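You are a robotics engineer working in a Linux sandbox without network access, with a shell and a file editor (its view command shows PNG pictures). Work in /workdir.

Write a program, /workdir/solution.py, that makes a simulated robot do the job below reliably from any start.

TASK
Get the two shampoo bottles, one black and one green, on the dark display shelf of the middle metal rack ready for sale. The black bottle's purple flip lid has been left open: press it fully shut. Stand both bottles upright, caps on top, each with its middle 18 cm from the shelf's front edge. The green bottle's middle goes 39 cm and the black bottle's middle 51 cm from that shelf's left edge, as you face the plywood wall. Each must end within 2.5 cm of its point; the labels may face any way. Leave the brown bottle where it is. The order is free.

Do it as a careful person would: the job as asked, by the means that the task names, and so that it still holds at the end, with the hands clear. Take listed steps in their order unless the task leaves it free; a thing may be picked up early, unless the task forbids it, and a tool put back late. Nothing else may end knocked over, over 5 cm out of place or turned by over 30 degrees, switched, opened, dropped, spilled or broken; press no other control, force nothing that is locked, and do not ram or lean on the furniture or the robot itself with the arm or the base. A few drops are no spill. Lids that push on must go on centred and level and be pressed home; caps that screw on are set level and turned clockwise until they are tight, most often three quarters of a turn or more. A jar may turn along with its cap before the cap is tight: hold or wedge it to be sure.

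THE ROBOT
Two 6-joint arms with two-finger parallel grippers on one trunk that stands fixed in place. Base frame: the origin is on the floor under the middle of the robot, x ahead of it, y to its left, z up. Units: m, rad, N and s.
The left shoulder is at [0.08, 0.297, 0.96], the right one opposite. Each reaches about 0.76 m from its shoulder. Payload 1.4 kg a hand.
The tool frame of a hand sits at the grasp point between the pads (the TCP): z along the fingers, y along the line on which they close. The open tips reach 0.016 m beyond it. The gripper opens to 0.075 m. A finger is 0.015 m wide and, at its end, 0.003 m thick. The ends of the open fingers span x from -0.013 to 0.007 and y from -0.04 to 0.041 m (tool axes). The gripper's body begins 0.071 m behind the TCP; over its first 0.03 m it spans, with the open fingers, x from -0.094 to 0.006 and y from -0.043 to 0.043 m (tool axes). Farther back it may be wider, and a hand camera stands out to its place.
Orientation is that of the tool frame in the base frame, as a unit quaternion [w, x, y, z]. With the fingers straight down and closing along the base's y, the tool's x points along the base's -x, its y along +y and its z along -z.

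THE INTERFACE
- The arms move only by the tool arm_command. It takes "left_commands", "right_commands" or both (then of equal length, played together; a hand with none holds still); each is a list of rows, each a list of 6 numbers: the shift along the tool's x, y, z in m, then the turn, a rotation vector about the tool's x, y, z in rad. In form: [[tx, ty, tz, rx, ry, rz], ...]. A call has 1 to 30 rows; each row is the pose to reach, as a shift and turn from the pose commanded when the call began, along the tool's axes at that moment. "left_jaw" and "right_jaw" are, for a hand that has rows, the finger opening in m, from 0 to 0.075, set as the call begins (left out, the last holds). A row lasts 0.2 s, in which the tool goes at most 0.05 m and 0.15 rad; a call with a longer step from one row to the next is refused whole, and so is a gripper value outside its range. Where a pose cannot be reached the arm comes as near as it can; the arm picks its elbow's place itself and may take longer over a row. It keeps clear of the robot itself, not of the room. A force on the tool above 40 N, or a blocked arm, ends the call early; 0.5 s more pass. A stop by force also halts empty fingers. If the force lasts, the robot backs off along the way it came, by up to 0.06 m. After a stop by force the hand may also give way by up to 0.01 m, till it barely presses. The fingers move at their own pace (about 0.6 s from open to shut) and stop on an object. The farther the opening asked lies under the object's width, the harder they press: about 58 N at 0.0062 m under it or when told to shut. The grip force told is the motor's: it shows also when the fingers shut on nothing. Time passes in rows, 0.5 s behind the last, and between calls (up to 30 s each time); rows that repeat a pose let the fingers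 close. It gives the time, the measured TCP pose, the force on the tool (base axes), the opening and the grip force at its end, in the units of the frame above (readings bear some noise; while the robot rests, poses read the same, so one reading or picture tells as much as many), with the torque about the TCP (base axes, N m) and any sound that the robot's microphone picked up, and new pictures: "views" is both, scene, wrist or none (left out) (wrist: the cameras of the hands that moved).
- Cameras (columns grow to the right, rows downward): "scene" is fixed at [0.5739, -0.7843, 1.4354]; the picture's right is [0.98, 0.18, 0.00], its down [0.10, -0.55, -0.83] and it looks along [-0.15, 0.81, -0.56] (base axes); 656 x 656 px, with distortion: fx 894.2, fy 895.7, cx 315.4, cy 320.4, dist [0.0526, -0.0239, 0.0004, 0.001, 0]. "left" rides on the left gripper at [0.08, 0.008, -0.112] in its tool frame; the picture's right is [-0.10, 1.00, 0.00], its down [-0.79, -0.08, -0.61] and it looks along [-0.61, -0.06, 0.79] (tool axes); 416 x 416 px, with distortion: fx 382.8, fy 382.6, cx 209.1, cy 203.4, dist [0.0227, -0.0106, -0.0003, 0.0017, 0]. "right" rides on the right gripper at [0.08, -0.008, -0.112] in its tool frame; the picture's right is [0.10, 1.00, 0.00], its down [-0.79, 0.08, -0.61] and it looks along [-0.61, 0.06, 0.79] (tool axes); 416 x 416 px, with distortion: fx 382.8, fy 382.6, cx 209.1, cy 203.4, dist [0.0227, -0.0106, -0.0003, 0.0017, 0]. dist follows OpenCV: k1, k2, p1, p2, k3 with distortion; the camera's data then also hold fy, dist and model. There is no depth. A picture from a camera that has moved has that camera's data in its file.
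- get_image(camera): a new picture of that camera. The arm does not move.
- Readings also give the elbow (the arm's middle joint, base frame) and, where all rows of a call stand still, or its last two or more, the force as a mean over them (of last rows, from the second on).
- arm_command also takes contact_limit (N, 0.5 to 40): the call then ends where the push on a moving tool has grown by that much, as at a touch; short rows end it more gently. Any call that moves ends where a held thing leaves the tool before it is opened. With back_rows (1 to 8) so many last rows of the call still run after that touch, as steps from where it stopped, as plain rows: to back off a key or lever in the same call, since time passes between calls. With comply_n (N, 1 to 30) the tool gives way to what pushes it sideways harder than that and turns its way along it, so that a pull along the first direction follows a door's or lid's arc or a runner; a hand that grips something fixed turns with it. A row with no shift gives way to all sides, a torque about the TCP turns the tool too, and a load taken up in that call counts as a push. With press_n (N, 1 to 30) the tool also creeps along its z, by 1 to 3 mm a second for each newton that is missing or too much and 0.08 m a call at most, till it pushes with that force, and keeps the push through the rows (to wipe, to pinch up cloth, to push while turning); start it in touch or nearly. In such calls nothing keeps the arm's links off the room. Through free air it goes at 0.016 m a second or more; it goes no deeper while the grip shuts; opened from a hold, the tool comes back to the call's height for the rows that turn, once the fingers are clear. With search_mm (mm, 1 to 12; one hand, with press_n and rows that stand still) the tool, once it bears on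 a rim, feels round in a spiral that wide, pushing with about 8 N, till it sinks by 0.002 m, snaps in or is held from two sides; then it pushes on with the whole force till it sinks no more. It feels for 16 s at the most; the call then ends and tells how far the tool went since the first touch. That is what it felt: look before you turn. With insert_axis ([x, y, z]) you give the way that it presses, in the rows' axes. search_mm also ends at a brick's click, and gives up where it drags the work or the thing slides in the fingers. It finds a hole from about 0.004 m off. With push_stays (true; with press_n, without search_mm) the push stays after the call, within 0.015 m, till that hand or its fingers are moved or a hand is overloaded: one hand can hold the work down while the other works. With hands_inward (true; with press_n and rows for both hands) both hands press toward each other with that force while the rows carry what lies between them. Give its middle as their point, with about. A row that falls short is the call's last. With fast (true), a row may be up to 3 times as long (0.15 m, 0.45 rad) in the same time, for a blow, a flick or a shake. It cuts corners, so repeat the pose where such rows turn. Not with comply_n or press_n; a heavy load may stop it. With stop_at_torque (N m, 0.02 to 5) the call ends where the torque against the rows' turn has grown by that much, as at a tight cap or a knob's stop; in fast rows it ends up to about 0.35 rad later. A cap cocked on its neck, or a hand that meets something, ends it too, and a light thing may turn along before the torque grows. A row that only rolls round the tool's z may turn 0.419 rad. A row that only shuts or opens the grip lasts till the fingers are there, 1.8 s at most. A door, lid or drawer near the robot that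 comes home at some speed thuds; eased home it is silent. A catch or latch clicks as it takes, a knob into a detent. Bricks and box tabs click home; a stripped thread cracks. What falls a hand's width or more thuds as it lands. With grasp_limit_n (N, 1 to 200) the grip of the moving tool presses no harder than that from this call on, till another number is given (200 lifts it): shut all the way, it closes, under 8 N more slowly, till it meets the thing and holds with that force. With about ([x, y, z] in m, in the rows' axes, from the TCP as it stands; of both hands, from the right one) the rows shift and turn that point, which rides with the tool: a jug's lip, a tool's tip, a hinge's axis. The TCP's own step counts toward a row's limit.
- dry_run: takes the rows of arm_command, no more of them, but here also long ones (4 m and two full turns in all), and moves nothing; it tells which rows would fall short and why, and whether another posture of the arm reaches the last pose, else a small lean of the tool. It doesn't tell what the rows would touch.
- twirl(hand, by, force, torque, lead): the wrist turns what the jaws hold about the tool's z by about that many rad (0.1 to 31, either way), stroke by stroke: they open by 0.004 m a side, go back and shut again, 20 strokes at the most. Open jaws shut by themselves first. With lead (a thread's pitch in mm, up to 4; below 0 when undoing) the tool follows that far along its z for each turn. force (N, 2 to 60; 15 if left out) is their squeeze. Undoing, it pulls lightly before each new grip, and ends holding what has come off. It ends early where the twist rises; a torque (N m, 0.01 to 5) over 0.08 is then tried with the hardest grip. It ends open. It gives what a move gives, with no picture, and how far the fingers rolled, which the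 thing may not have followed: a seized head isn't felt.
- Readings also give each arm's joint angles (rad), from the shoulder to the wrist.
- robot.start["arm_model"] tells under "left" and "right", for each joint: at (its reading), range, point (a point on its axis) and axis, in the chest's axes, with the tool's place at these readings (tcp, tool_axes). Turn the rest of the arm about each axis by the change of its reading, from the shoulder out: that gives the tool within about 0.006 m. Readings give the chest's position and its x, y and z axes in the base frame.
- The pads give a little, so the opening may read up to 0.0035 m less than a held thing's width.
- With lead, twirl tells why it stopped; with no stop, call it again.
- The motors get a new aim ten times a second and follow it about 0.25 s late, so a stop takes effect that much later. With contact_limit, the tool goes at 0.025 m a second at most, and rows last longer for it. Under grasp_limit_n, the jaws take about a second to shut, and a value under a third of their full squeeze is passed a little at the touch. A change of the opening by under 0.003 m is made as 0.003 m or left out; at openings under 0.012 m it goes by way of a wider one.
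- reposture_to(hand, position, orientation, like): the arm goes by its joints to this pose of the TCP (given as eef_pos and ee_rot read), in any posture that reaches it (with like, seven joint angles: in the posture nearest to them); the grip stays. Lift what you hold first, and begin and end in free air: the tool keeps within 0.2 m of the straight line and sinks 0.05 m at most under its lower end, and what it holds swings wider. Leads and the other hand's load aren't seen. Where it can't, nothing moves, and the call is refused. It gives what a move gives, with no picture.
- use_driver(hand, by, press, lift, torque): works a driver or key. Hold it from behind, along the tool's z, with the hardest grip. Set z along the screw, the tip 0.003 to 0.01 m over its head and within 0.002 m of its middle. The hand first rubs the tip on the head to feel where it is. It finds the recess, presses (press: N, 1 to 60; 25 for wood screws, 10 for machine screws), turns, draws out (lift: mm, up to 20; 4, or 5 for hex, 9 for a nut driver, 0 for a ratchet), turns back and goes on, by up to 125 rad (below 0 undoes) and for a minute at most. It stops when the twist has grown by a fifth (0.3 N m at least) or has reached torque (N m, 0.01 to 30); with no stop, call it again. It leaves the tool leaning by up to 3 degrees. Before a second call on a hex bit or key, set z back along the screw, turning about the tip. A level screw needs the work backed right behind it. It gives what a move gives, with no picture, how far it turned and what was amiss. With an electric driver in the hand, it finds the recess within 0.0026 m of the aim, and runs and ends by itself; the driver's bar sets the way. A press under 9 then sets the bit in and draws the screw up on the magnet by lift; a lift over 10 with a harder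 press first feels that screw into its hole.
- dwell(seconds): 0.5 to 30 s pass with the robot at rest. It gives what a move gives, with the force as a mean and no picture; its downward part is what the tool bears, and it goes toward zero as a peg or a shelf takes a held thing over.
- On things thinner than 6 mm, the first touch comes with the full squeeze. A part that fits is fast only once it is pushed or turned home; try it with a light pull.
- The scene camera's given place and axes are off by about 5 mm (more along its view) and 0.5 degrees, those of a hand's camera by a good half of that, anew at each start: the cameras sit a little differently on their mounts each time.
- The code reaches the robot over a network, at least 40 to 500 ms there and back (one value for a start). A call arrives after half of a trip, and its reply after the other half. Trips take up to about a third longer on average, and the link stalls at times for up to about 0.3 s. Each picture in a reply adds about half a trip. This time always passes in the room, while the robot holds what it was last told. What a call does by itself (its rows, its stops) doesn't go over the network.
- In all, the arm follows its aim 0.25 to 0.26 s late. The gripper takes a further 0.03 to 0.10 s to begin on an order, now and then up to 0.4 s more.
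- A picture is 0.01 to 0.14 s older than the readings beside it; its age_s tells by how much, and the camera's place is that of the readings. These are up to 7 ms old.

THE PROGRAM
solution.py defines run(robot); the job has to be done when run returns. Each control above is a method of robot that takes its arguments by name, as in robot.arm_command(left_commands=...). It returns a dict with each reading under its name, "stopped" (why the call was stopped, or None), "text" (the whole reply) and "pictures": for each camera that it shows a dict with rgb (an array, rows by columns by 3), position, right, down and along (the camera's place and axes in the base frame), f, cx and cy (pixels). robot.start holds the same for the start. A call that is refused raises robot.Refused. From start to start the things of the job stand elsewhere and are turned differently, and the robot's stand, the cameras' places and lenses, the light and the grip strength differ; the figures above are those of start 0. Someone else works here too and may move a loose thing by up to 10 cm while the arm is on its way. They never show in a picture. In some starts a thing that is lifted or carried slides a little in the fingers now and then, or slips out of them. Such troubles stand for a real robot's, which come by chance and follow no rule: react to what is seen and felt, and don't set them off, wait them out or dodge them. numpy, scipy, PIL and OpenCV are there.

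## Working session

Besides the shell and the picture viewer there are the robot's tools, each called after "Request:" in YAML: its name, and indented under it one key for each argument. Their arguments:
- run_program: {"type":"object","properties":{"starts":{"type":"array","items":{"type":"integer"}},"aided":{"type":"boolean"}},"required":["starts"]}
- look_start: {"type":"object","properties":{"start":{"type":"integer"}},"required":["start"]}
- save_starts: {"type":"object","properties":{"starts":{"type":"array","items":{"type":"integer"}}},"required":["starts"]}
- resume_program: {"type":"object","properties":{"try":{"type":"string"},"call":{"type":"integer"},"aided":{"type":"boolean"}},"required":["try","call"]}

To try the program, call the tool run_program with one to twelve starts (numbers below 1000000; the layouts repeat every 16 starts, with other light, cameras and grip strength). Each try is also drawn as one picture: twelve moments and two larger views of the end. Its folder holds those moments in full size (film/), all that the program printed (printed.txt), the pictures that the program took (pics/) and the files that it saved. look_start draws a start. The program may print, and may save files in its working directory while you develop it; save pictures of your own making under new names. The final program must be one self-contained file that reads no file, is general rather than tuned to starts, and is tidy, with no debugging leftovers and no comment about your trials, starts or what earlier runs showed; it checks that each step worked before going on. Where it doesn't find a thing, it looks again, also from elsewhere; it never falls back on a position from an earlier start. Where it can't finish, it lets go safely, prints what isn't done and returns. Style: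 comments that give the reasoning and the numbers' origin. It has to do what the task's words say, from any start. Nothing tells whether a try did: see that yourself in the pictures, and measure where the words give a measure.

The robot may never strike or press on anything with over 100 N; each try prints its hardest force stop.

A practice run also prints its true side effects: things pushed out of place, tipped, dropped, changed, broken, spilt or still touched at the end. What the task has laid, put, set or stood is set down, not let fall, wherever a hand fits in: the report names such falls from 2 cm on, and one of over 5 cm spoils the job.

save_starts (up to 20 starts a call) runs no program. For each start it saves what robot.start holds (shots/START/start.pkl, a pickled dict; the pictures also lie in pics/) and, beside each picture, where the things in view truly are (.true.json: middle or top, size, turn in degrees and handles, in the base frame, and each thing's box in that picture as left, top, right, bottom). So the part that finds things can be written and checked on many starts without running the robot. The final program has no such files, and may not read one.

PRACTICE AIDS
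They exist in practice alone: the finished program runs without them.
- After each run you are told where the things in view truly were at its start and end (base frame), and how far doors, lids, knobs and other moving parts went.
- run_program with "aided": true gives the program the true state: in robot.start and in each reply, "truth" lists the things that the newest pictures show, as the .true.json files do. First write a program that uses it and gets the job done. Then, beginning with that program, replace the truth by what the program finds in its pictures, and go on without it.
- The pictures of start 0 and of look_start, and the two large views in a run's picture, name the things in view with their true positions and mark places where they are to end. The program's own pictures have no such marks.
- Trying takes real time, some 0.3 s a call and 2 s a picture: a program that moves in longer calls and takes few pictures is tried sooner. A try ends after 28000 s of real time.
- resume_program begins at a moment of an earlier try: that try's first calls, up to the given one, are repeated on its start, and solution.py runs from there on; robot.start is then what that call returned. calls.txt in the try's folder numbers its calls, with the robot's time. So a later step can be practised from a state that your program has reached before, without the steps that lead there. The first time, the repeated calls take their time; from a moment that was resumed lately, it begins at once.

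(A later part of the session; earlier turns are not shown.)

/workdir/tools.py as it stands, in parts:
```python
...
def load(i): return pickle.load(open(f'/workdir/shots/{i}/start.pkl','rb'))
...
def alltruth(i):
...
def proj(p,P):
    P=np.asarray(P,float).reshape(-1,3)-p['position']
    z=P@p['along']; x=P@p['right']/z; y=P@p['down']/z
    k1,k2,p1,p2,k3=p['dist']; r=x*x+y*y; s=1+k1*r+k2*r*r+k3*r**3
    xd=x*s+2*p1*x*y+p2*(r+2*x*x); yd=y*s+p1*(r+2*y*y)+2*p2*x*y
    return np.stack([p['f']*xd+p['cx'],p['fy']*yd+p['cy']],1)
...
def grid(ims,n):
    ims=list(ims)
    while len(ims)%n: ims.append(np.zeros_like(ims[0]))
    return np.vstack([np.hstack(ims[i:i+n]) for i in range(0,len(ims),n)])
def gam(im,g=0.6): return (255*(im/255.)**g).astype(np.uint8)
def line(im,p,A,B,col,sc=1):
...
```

View /workdir/tmp/w.png

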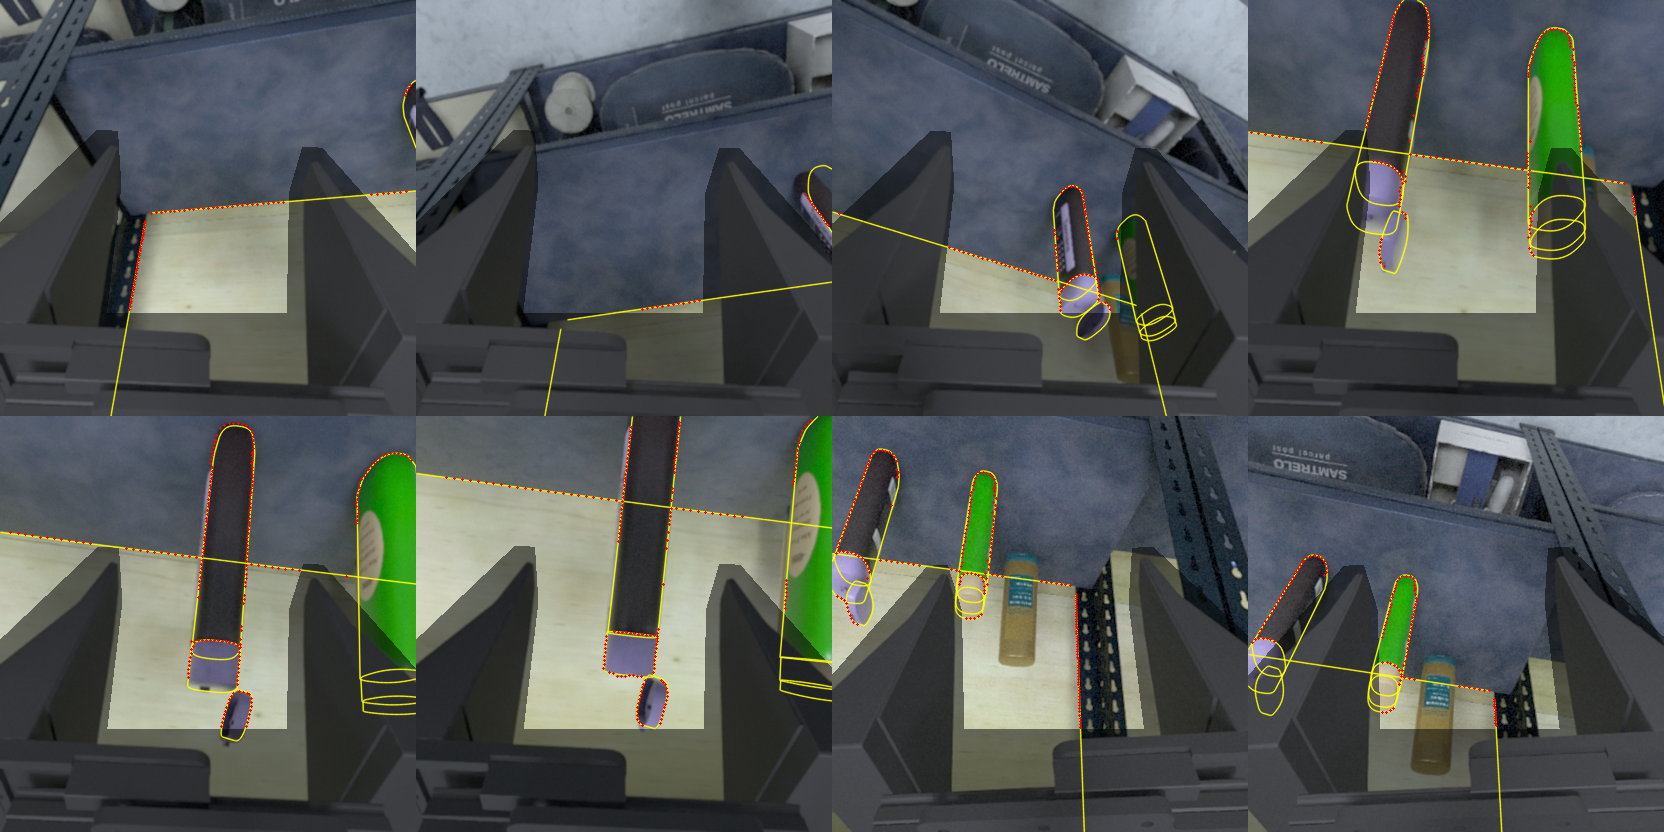

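View /workdir/start0/pics/000_scene.png

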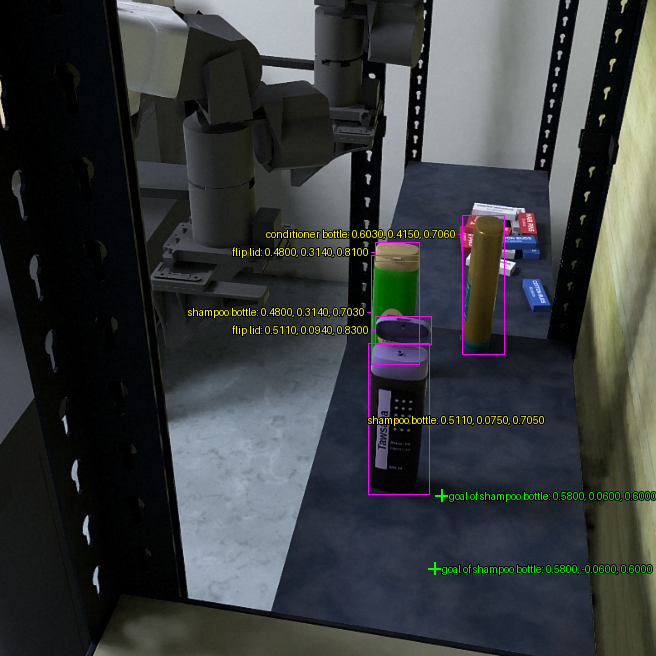

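```bash
cd /workdir; cat dev/e4.py; cat dev/e5.py; cat tmp/tips.py; python3 -c "
import tools,numpy as np
for i in range(16):
    T=tools.alltruth(i)
    print(i,{k:(np.round(T[k].get('centre',T[k].get('top',0)),3).tolist()) for k in ('black','green','brown','shelf') if k in T})
s=tools.load(0); print(s['arm_model']['left']); print(s.keys())
"
```

```text
def run(robot):
    L,R=Hand(robot,'left'),Hand(robot,'right'); log('start',robot.start)
    T=things(robot.start); b=np.array(T['black']['centre']); b[2]=0
    H,O2=(L,R) if b[1]>0 else (R,L); K=Kin(robot.start,H.side)
    out=[]
    def rep(tag,r):
        r['aim']=(H.ap.copy(),H.ar.copy()); log(tag,r); t=things(r)
        out.append(f"{tag}:{t.get('blacklid',{}).get('now')}/{t.get('black',{}).get('tilt')}"); return t
    O2.go([0.22,0.25*(1 if O2 is L else -1),0.96],tool(0),fix=0,say=False)
    for pitch in (9,15,20,25,30):
        O=tool(pitch); tip=O@np.array([-0.003,0,0.016])
        q,e=K.ik(b+[0,0,0.82]-tip,O,H.q[JJ])
        if e<1e-3 and q[2]>0.7: break
    H.go(b+[0,0.05,0.90]-tip,O,jaw=0,fix=0,say=False)
    H.go(b+[0,0.045,0.832]-tip,O,fix=2,say=False)
    robot.get_image(camera='scene')
    for y in [0.024,0.018,0.012]:
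        t=rep(f'y{y}',H.aim(H.ap+(b+[0,y,0.832]-tip-H.p),v=0.003))
    if t['blacklid']['now']>70:
        out.append('RETRY')
        H.go(b+[0,0.045,0.832]-tip,O,fix=0,v=0.003,say=False)
        H.go(b+[0,0.045,0.844]-tip,O,fix=2,say=False)
        for y in [0.022,0.012]:
            t=rep(f'y{y}',H.aim(H.ap+(b+[0,y,0.844]-tip-H.p),v=0.003))
    if t['blacklid']['now']<70:
      for y,z in [(0.0,0.836),(-0.010,0.829),(-0.010,0.823)]:
        rep('f',H.aim(H.ap+(b+[0,y,z]-tip-H.p),v=0.004))
      KQ=np.array([80,80,80,10,10,10.])
      p0,R0=H.p.copy(),H.R.copy(); q0,_=K.ik(p0,R0,H.q[JJ]); J=K.fk(q0)[2]
      for f in range(6,44,3):
        F=np.array([0,0,-f]); w=np.r_[F,np.cross(tip,F)]
        p,Rr,_=K.fk(q0+J.T@w/KQ)
        r=H.aim(p,Rr,v=0.004); t=rep(f'F{f}',r)
        if r['stopped'] or t.get('blacklid',{'now':0})['now']<1 or t['black']['tilt']>4: break
      out.append(f"F {H.F} drift {((H.p-p0)*1000).round(0)} {r.get('heard')}")
      H.aim(p0,R0,v=0.01)
      rep('up',H.aim(p0+[0,0,0.04],v=0.01,views='wrist'))
    print(H.side,pitch,' '.join(out))
    save()
def run(robot):
    L,R=Hand(robot,'left'),Hand(robot,'right'); log('start',robot.start)
    T=things(robot.start)
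    for H,sg in ((L,1),(R,-1)):
        H.go([0.22,H.p[1],1.0],tool(0),jaw=0,fix=0,say=False)
        H.go([0.22,sg*0.22,1.0],tool(5),fix=0,say=False)
    for H,sg in ((L,1),(R,-1)):
        for p,pitch,yaw in [((0.22,0.2,1.0),6,15),((0.22,0.2,1.0),6,-25)]:
            r=H.go([p[0],sg*p[1],p[2]],tool(pitch,sg*yaw),fix=0,say=False,views='wrist')
            log(f'{H.side} {yaw}',r)
    log('scene',robot.get_image(camera='scene'))
    b=np.array(T['black']['centre']); b[2]=0
    g=np.array(T['green']['centre']); g[2]=0
    for H,c,sg in ((R,b,-1),(L,g,1)):
        for d,pitch,jaw in [((-0.10,0,0.92),10,0),((-0.02,0,0.90),10,0),((-0.14,0,0.88),30,0.075),((-0.10,0,0.82),52,0.075)]:
            r=H.go(c+d,tool(pitch),fix=0,jaw=jaw,say=False,views='wrist'); log(f'{H.side} {d}',r)
        H.go(c+[-0.14,0,0.9],tool(30),fix=0,say=False)
        H.go([0.22,sg*0.22,1.0],tool(5),fix=0,say=False)
    save()
import sys; sys.path.insert(0,'/workdir')
from tools import *
ims=[]
for i,c in [(0,'right'),(13,'right'),(5,'left'),(20,'left')]:
    p=load(i)['pictures'][c]
    im=gam(p['rgb'][:,:,::-1],0.5)
    for u in (105,312):
        ims.append(cv2.resize(im[125:205,u-40:u+40],None,fx=4,fy=4,interpolation=cv2.INTER_CUBIC))
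L=pickle.load(open('runs/007_start9/log.pkl','rb'))
for k in (1,3):
    p=list(L[k][1]['pictures'].values())[0]
    ims.append(cv2.resize(gam(p['rgb'][:,:,::-1],0.5)[125:205,170:250],None,fx=4,fy=4,interpolation=cv2.INTER_CUBIC))
for k,(u,v) in ((1,(60,40)),(1,(230,40)),(3,(60,50)),(3,(60,190)),(3,(200,60))):
    p=list(L[k][1]['pictures'].values())[0]
    ims.append(cv2.resize(gam(p['rgb'][:,:,::-1],0.45)[v:v+128,u:u+128],(320,320),interpolation=cv2.INTER_CUBIC))
cv2.imwrite('tmp/w.png',grid(ims,5))
0 {'black': [0.511, 0.075, 0.705], 'green': [0.48, 0.314, 0.703], 'brown': [0.603, 0.415, 0.706], 'shelf': [0.578, -0.001, 0.6]}
1 {'black': [0.463, -0.079, 0.705], 'green': [0.44, 0.093, 0.703], 'shelf': [0.578, -0.051, 0.6]}
2 {'black': [0.485, -0.047, 0.705], 'green': [0.476, 0.121, 0.703], 'brown': [0.623, 0.19, 0.706], 'shelf': [0.528, -0.101, 0.6]}
3 {'black': [0.465, -0.101, 0.705], 'green': [0.459, 0.047, 0.703], 'brown': [0.603, 0.093, 0.706], 'shelf': [0.578, -0.051, 0.6]}
4 {'black': [0.492, -0.093, 0.705], 'green': [0.462, 0.082, 0.703], 'shelf': [0.578, -0.001, 0.6]}
5 {'black': [0.495, -0.027, 0.705], 'green': [0.492, 0.032, 0.703], 'shelf': [0.628, -0.101, 0.6]}
6 {'black': [0.446, 0.005, 0.705], 'green': [0.438, 0.201, 0.703], 'shelf': [0.578, -0.051, 0.6]}
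7 {'black': [0.45, -0.084, 0.705], 'green': [0.432, -0.002, 0.703], 'brown': [0.603, 0.097, 0.706], 'shelf': [0.578, -0.051, 0.6]}
8 {'black': [0.442, 0.099, 0.705], 'green': [0.442, 0.243, 0.703], 'brown': [0.603, 0.286, 0.706], 'shelf': [0.578, -0.05, 0.6]}
9 {'black': [0.541, -0.148, 0.705], 'green': [0.546, 0.116, 0.703], 'shelf': [0.628, -0.001, 0.6]}
10 {'black': [0.404, -0.256, 0.705], 'green': [0.378, -0.036, 0.703], 'brown': [0.553, 0.072, 0.706], 'shelf': [0.528, -0.1, 0.6]}
11 {'black': [0.527, 0.018, 0.705], 'green': [0.53, 0.158, 0.703], 'shelf': [0.578, -0.051, 0.6]}
12 {'black': [0.446, 0.046, 0.705], 'green': [0.449, 0.192, 0.703], 'brown': [0.603, 0.265, 0.706], 'shelf': [0.578, -0.101, 0.6]}
13 {'black': [0.442, -0.119, 0.705], 'green': [0.434, 0.125, 0.703], 'brown': [0.603, 0.239, 0.706], 'shelf': [0.578, -0.101, 0.6]}
14 {'black': [0.498, -0.027, 0.705], 'green': [0.47, 0.231, 0.703], 'brown': [0.603, 0.281, 0.706], 'shelf': [0.578, -0.051, 0.6]}
15 {'black': [0.467, -0.098, 0.705], 'green': [0.445, 0.095, 0.703], 'shelf': [0.578, -0.101, 0.6]}
{'at': [0.14469, 0.2714, 0.0, 1.59104, 1.27374, 1.57725, 0.14382], 'range': [[-2.58309, 3.01942], [-1.53589, 2.05949], [0.0, 0.0], [0.03491, 3.05433], [-1.53589, 1.53589], [0.03491, 3.10669], [-2.05949, 2.05949]], 'point': [[0.06, 0.3, -0.0409], [0.0798, 0.2971, 0.0], [0.0798, 0.2971, 0.0], [0.1498, 0.2869, 0.2543], [0.3991, 0.2506, 0.2413], [0.4386, 0.2449, 0.1676], [0.3997, 0.2507, 0.132]], 'axis': [[0.0, 0.0, -1.0], [0.1441, 0.9896, 0.0], [0.0, 0.0, 0.0], [0.1441, 0.9896, 0.0], [0.1441, 0.9896, 0.0], [0.9895, -0.1441, 0.0054], [-0.0063, -0.0055, 1.0]], 'slides': [False, False, False, False, False, False, False], 'tcp': [0.3566, 0.2515, 0.0008], 'tool_axes': [[-1.0, 0.0008, -0.0063], [0.0007, 1.0, 0.0056], [0.0063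, 0.0055, -1.0]]}
dict_keys(['stopped', 'text', 'time_s', 'left_eef_pos', 'left_ee_rot', 'left_ft_force', 'left_moment', 'left_finger_gap', 'left_grasp_force', 'left_joint angles', 'left_elbow', 'right_eef_pos', 'right_ee_rot', 'right_ft_force', 'right_moment', 'right_finger_gap', 'right_grasp_force', 'right_joint angles', 'right_elbow', 'chest position', 'chest axes', 'pictures', 'arm_model'])
```

```bash
cd /workdir; cat > tmp/hand.py <<'EOF'
import sys; sys.path.insert(0,'/workdir')
from tools import *
from scipy.spatial.transform import Rotation as Rot
import itertools
BOX=[((-.094,.006),(-.043,.043),(-.101,-.071)),((-.013,.007),(-.041,.041),(-.071,.016)),((.06,.10),(-.02,.02),(-.135,-.095)),((-.075,-.01),(-.035,.035),(-.25,-.101))]
ims=[]
for i in range(56):
    s=load(i); p=s['pictures']['scene']
    for side in ('left','right'):
        t=np.array(s[side+'_eef_pos']); q=s[side+'_ee_rot']; R=Rot.from_quat([*q[1:],q[0]]).as_matrix()
        c=t+R@[-.02,0,-.11]; u,v=proj(p,c)[0]; d=(c-p['position'])@p['along']; r=int(p['f']*.17/d)
        if d>0 and min(u,v)>r*.7 and max(u,v)<656-r*.7 and r>70:
            im=gam(p['rgb'][:,:,::-1],0.55); sc=400/(2*r); im=cv2.resize(im,None,fx=sc,fy=sc,interpolation=cv2.INTER_CUBIC)
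            for B in BOX:
                C=np.array(list(itertools.product(*B)))
                for a,b in itertools.combinations(range(8),2):
                    if (C[a]!=C[b]).sum()==1: line(im,p,t+R@C[a],t+R@C[b],(0,255,255),sc)
            im=cv2.getRectSubPix(im,(400,400),(u*sc,v*sc)); cv2.putText(im,f'{i} {side}',(5,15),0,.5,(0,255,0),1)
            print(i,side,r,np.round(R.T@(p['position']-c)/np.linalg.norm(p['position']-c),2)); ims.append((r,im))
ims.sort(key=lambda x:-x[0])
cv2.imwrite('tmp/w.png',grid([x[1] for x in ims[:12]],4))
EOF
python3 tmp/hand.py
```

```text
0 right 191 [-0.29 -0.85 -0.45]
1 right 202 [ 0.37 -0.86 -0.35]
2 right 190 [-0.33 -0.8  -0.5 ]
4 left 216 [ 0.08  0.87 -0.48]
4 right 165 [ 0.1   0.9  -0.42]
5 right 219 [ 0.38 -0.81 -0.44]
6 left 151 [ 0.43  0.79 -0.43]
6 right 124 [ 0.35  0.86 -0.38]
7 right 206 [ 0.16 -0.86 -0.48]
8 right 170 [-0.41 -0.86 -0.31]
9 right 201 [-0.39 -0.74 -0.55]
10 left 120 [ 0.22 -0.9  -0.37]
10 right 149 [ 0.28 -0.85 -0.44]
11 right 213 [ 0.16 -0.69 -0.71]
12 left 88 [ 0.06 -0.77 -0.64]
12 right 96 [ 0.07 -0.71 -0.7 ]
13 right 190 [-0.37 -0.77 -0.53]
14 right 183 [-0.45 -0.78 -0.44]
15 right 224 [ 0.43 -0.78 -0.46]
16 right 192 [-0.33 -0.77 -0.54]
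17 left 148 [ 0.3   0.84 -0.45]
17 right 123 [ 0.26  0.89 -0.37]
18 left 114 [ 0.23 -0.88 -0.41]
18 right 137 [ 0.22 -0.87 -0.45]
19 right 194 [-0.34 -0.76 -0.55]
20 right 206 [-0.45 -0.65 -0.61]
21 left 116 [ 0.3  -0.92 -0.24]
21 right 141 [ 0.36 -0.89 -0.29]
23 right 222 [-0.16 -0.73 -0.66]
24 right 200 [-0.02 -0.82 -0.57]
25 left 144 [ 0.28  0.55 -0.79]
25 right 124 [ 0.28  0.69 -0.66]
26 right 240 [ 0.27 -0.62 -0.73]
28 right 184 [ 0.23 -0.86 -0.46]
29 right 184 [ 0.62 -0.68 -0.39]
30 right 181 [-0.44 -0.76 -0.48]
31 right 192 [-0.24 -0.76 -0.6 ]
32 right 196 [ 0.12 -0.94 -0.33]
33 right 146 [ 0.43 -0.82 -0.39]
34 right 208 [-0.25 -0.77 -0.59]
35 left 164 [ 0.1  -0.96 -0.27]
35 right 202 [ 0.18 -0.93 -0.32]
36 right 209 [-0.26 -0.67 -0.69]
37 right 203 [ 0.2   0.18 -0.96]
38 left 121 [ 0.13 -0.82 -0.56]
38 right 137 [ 0.12 -0.75 -0.65]
39 left 214 [ 0.39  0.81 -0.43]
40 right 187 [-0.21 -0.79 -0.58]
42 right 220 [-0.22 -0.84 -0.49]
43 left 155 [ 0.17 -0.95 -0.26]
43 right 195 [ 0.24 -0.92 -0.31]
44 right 198 [ 0.53 -0.69 -0.49]
45 left 219 [ 0.09  0.08 -0.99]
45 right 183 [ 0.19  0.42 -0.88]
46 right 180 [-0.43 -0.75 -0.5 ]
47 right 210 [ 0.11 -0.82 -0.56]
48 right 193 [-0.24 -0.78 -0.58]
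49 right 169 [ 0.44 -0.8  -0.41]
50 right 169 [ 0.48 -0.84 -0.26]
51 left 163 [ 0.04 -0.94 -0.33]
51 right 210 [ 0.09 -0.91 -0.39]
53 left 234 [ 0.14  0.47 -0.87]
54 right 189 [ 0.26 -0.91 -0.34]
55 left 119 [ 0.31 -0.85 -0.44]
55 right 143 [ 0.44 -0.72 -0.54]
```

View /workdir/tmp/w.png

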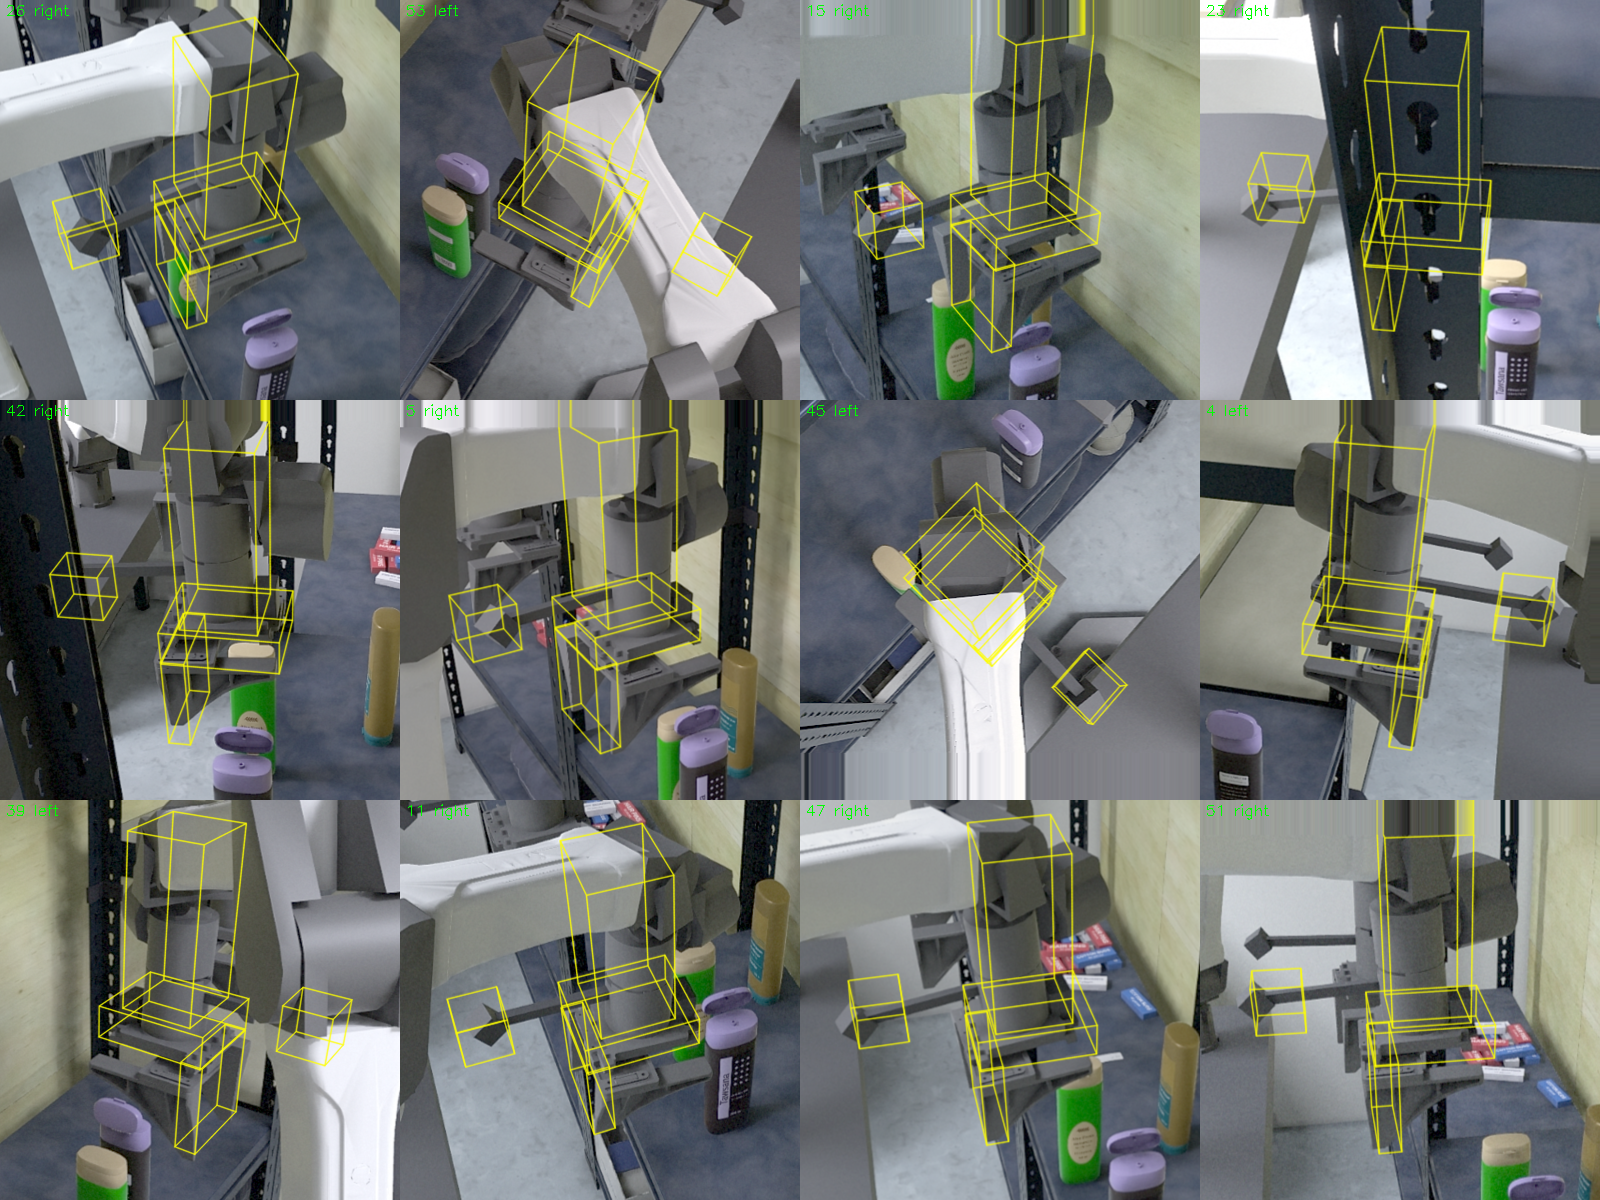

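```bash
cd /workdir; cat > tmp/hand2.py <<'EOF'
import sys; sys.path.insert(0,'/workdir')
from tools import *
from scipy.spatial.transform import Rotation as Rot
ims=[]
# rectify onto the plane of the near finger's inner face
for i,side,sg in [(4,'left',1),(32,'right',-1),(51,'right',-1),(35,'right',-1),(54,'right',-1),(39,'left',1)]:
    s=load(i); p=s['pictures']['scene']
    t=np.array(s[side+'_eef_pos']); q=s[side+'_ee_rot']; R=Rot.from_quat([*q[1:],q[0]]).as_matrix()
    X,Z=np.meshgrid(np.arange(-.11,.03,.00025),np.arange(-.11,.035,.00025))
    P=np.stack([X,X*0+sg*.042,Z],-1).reshape(-1,3); uv=proj(p,t+P@R.T).reshape(*X.shape,2).astype(np.float32)
    im=cv2.remap(gam(p['rgb'][:,:,::-1],0.5),uv[...,0],uv[...,1],cv2.INTER_CUBIC)
    for x in np.arange(-.1,.03,.02):
        for z in np.arange(-.1,.035,.02): cv2.circle(im,(int((x+.11)/.00025),int((z+.11)/.00025)),2,(0,0,255) if abs(x)<1e-6 and abs(z)<1e-6 else (0,255,255),-1)
    ims.append(im)
cv2.imwrite('tmp/w.png',grid(ims,3))
EOF
python3 tmp/hand2.py
```

```text
(no output)
```

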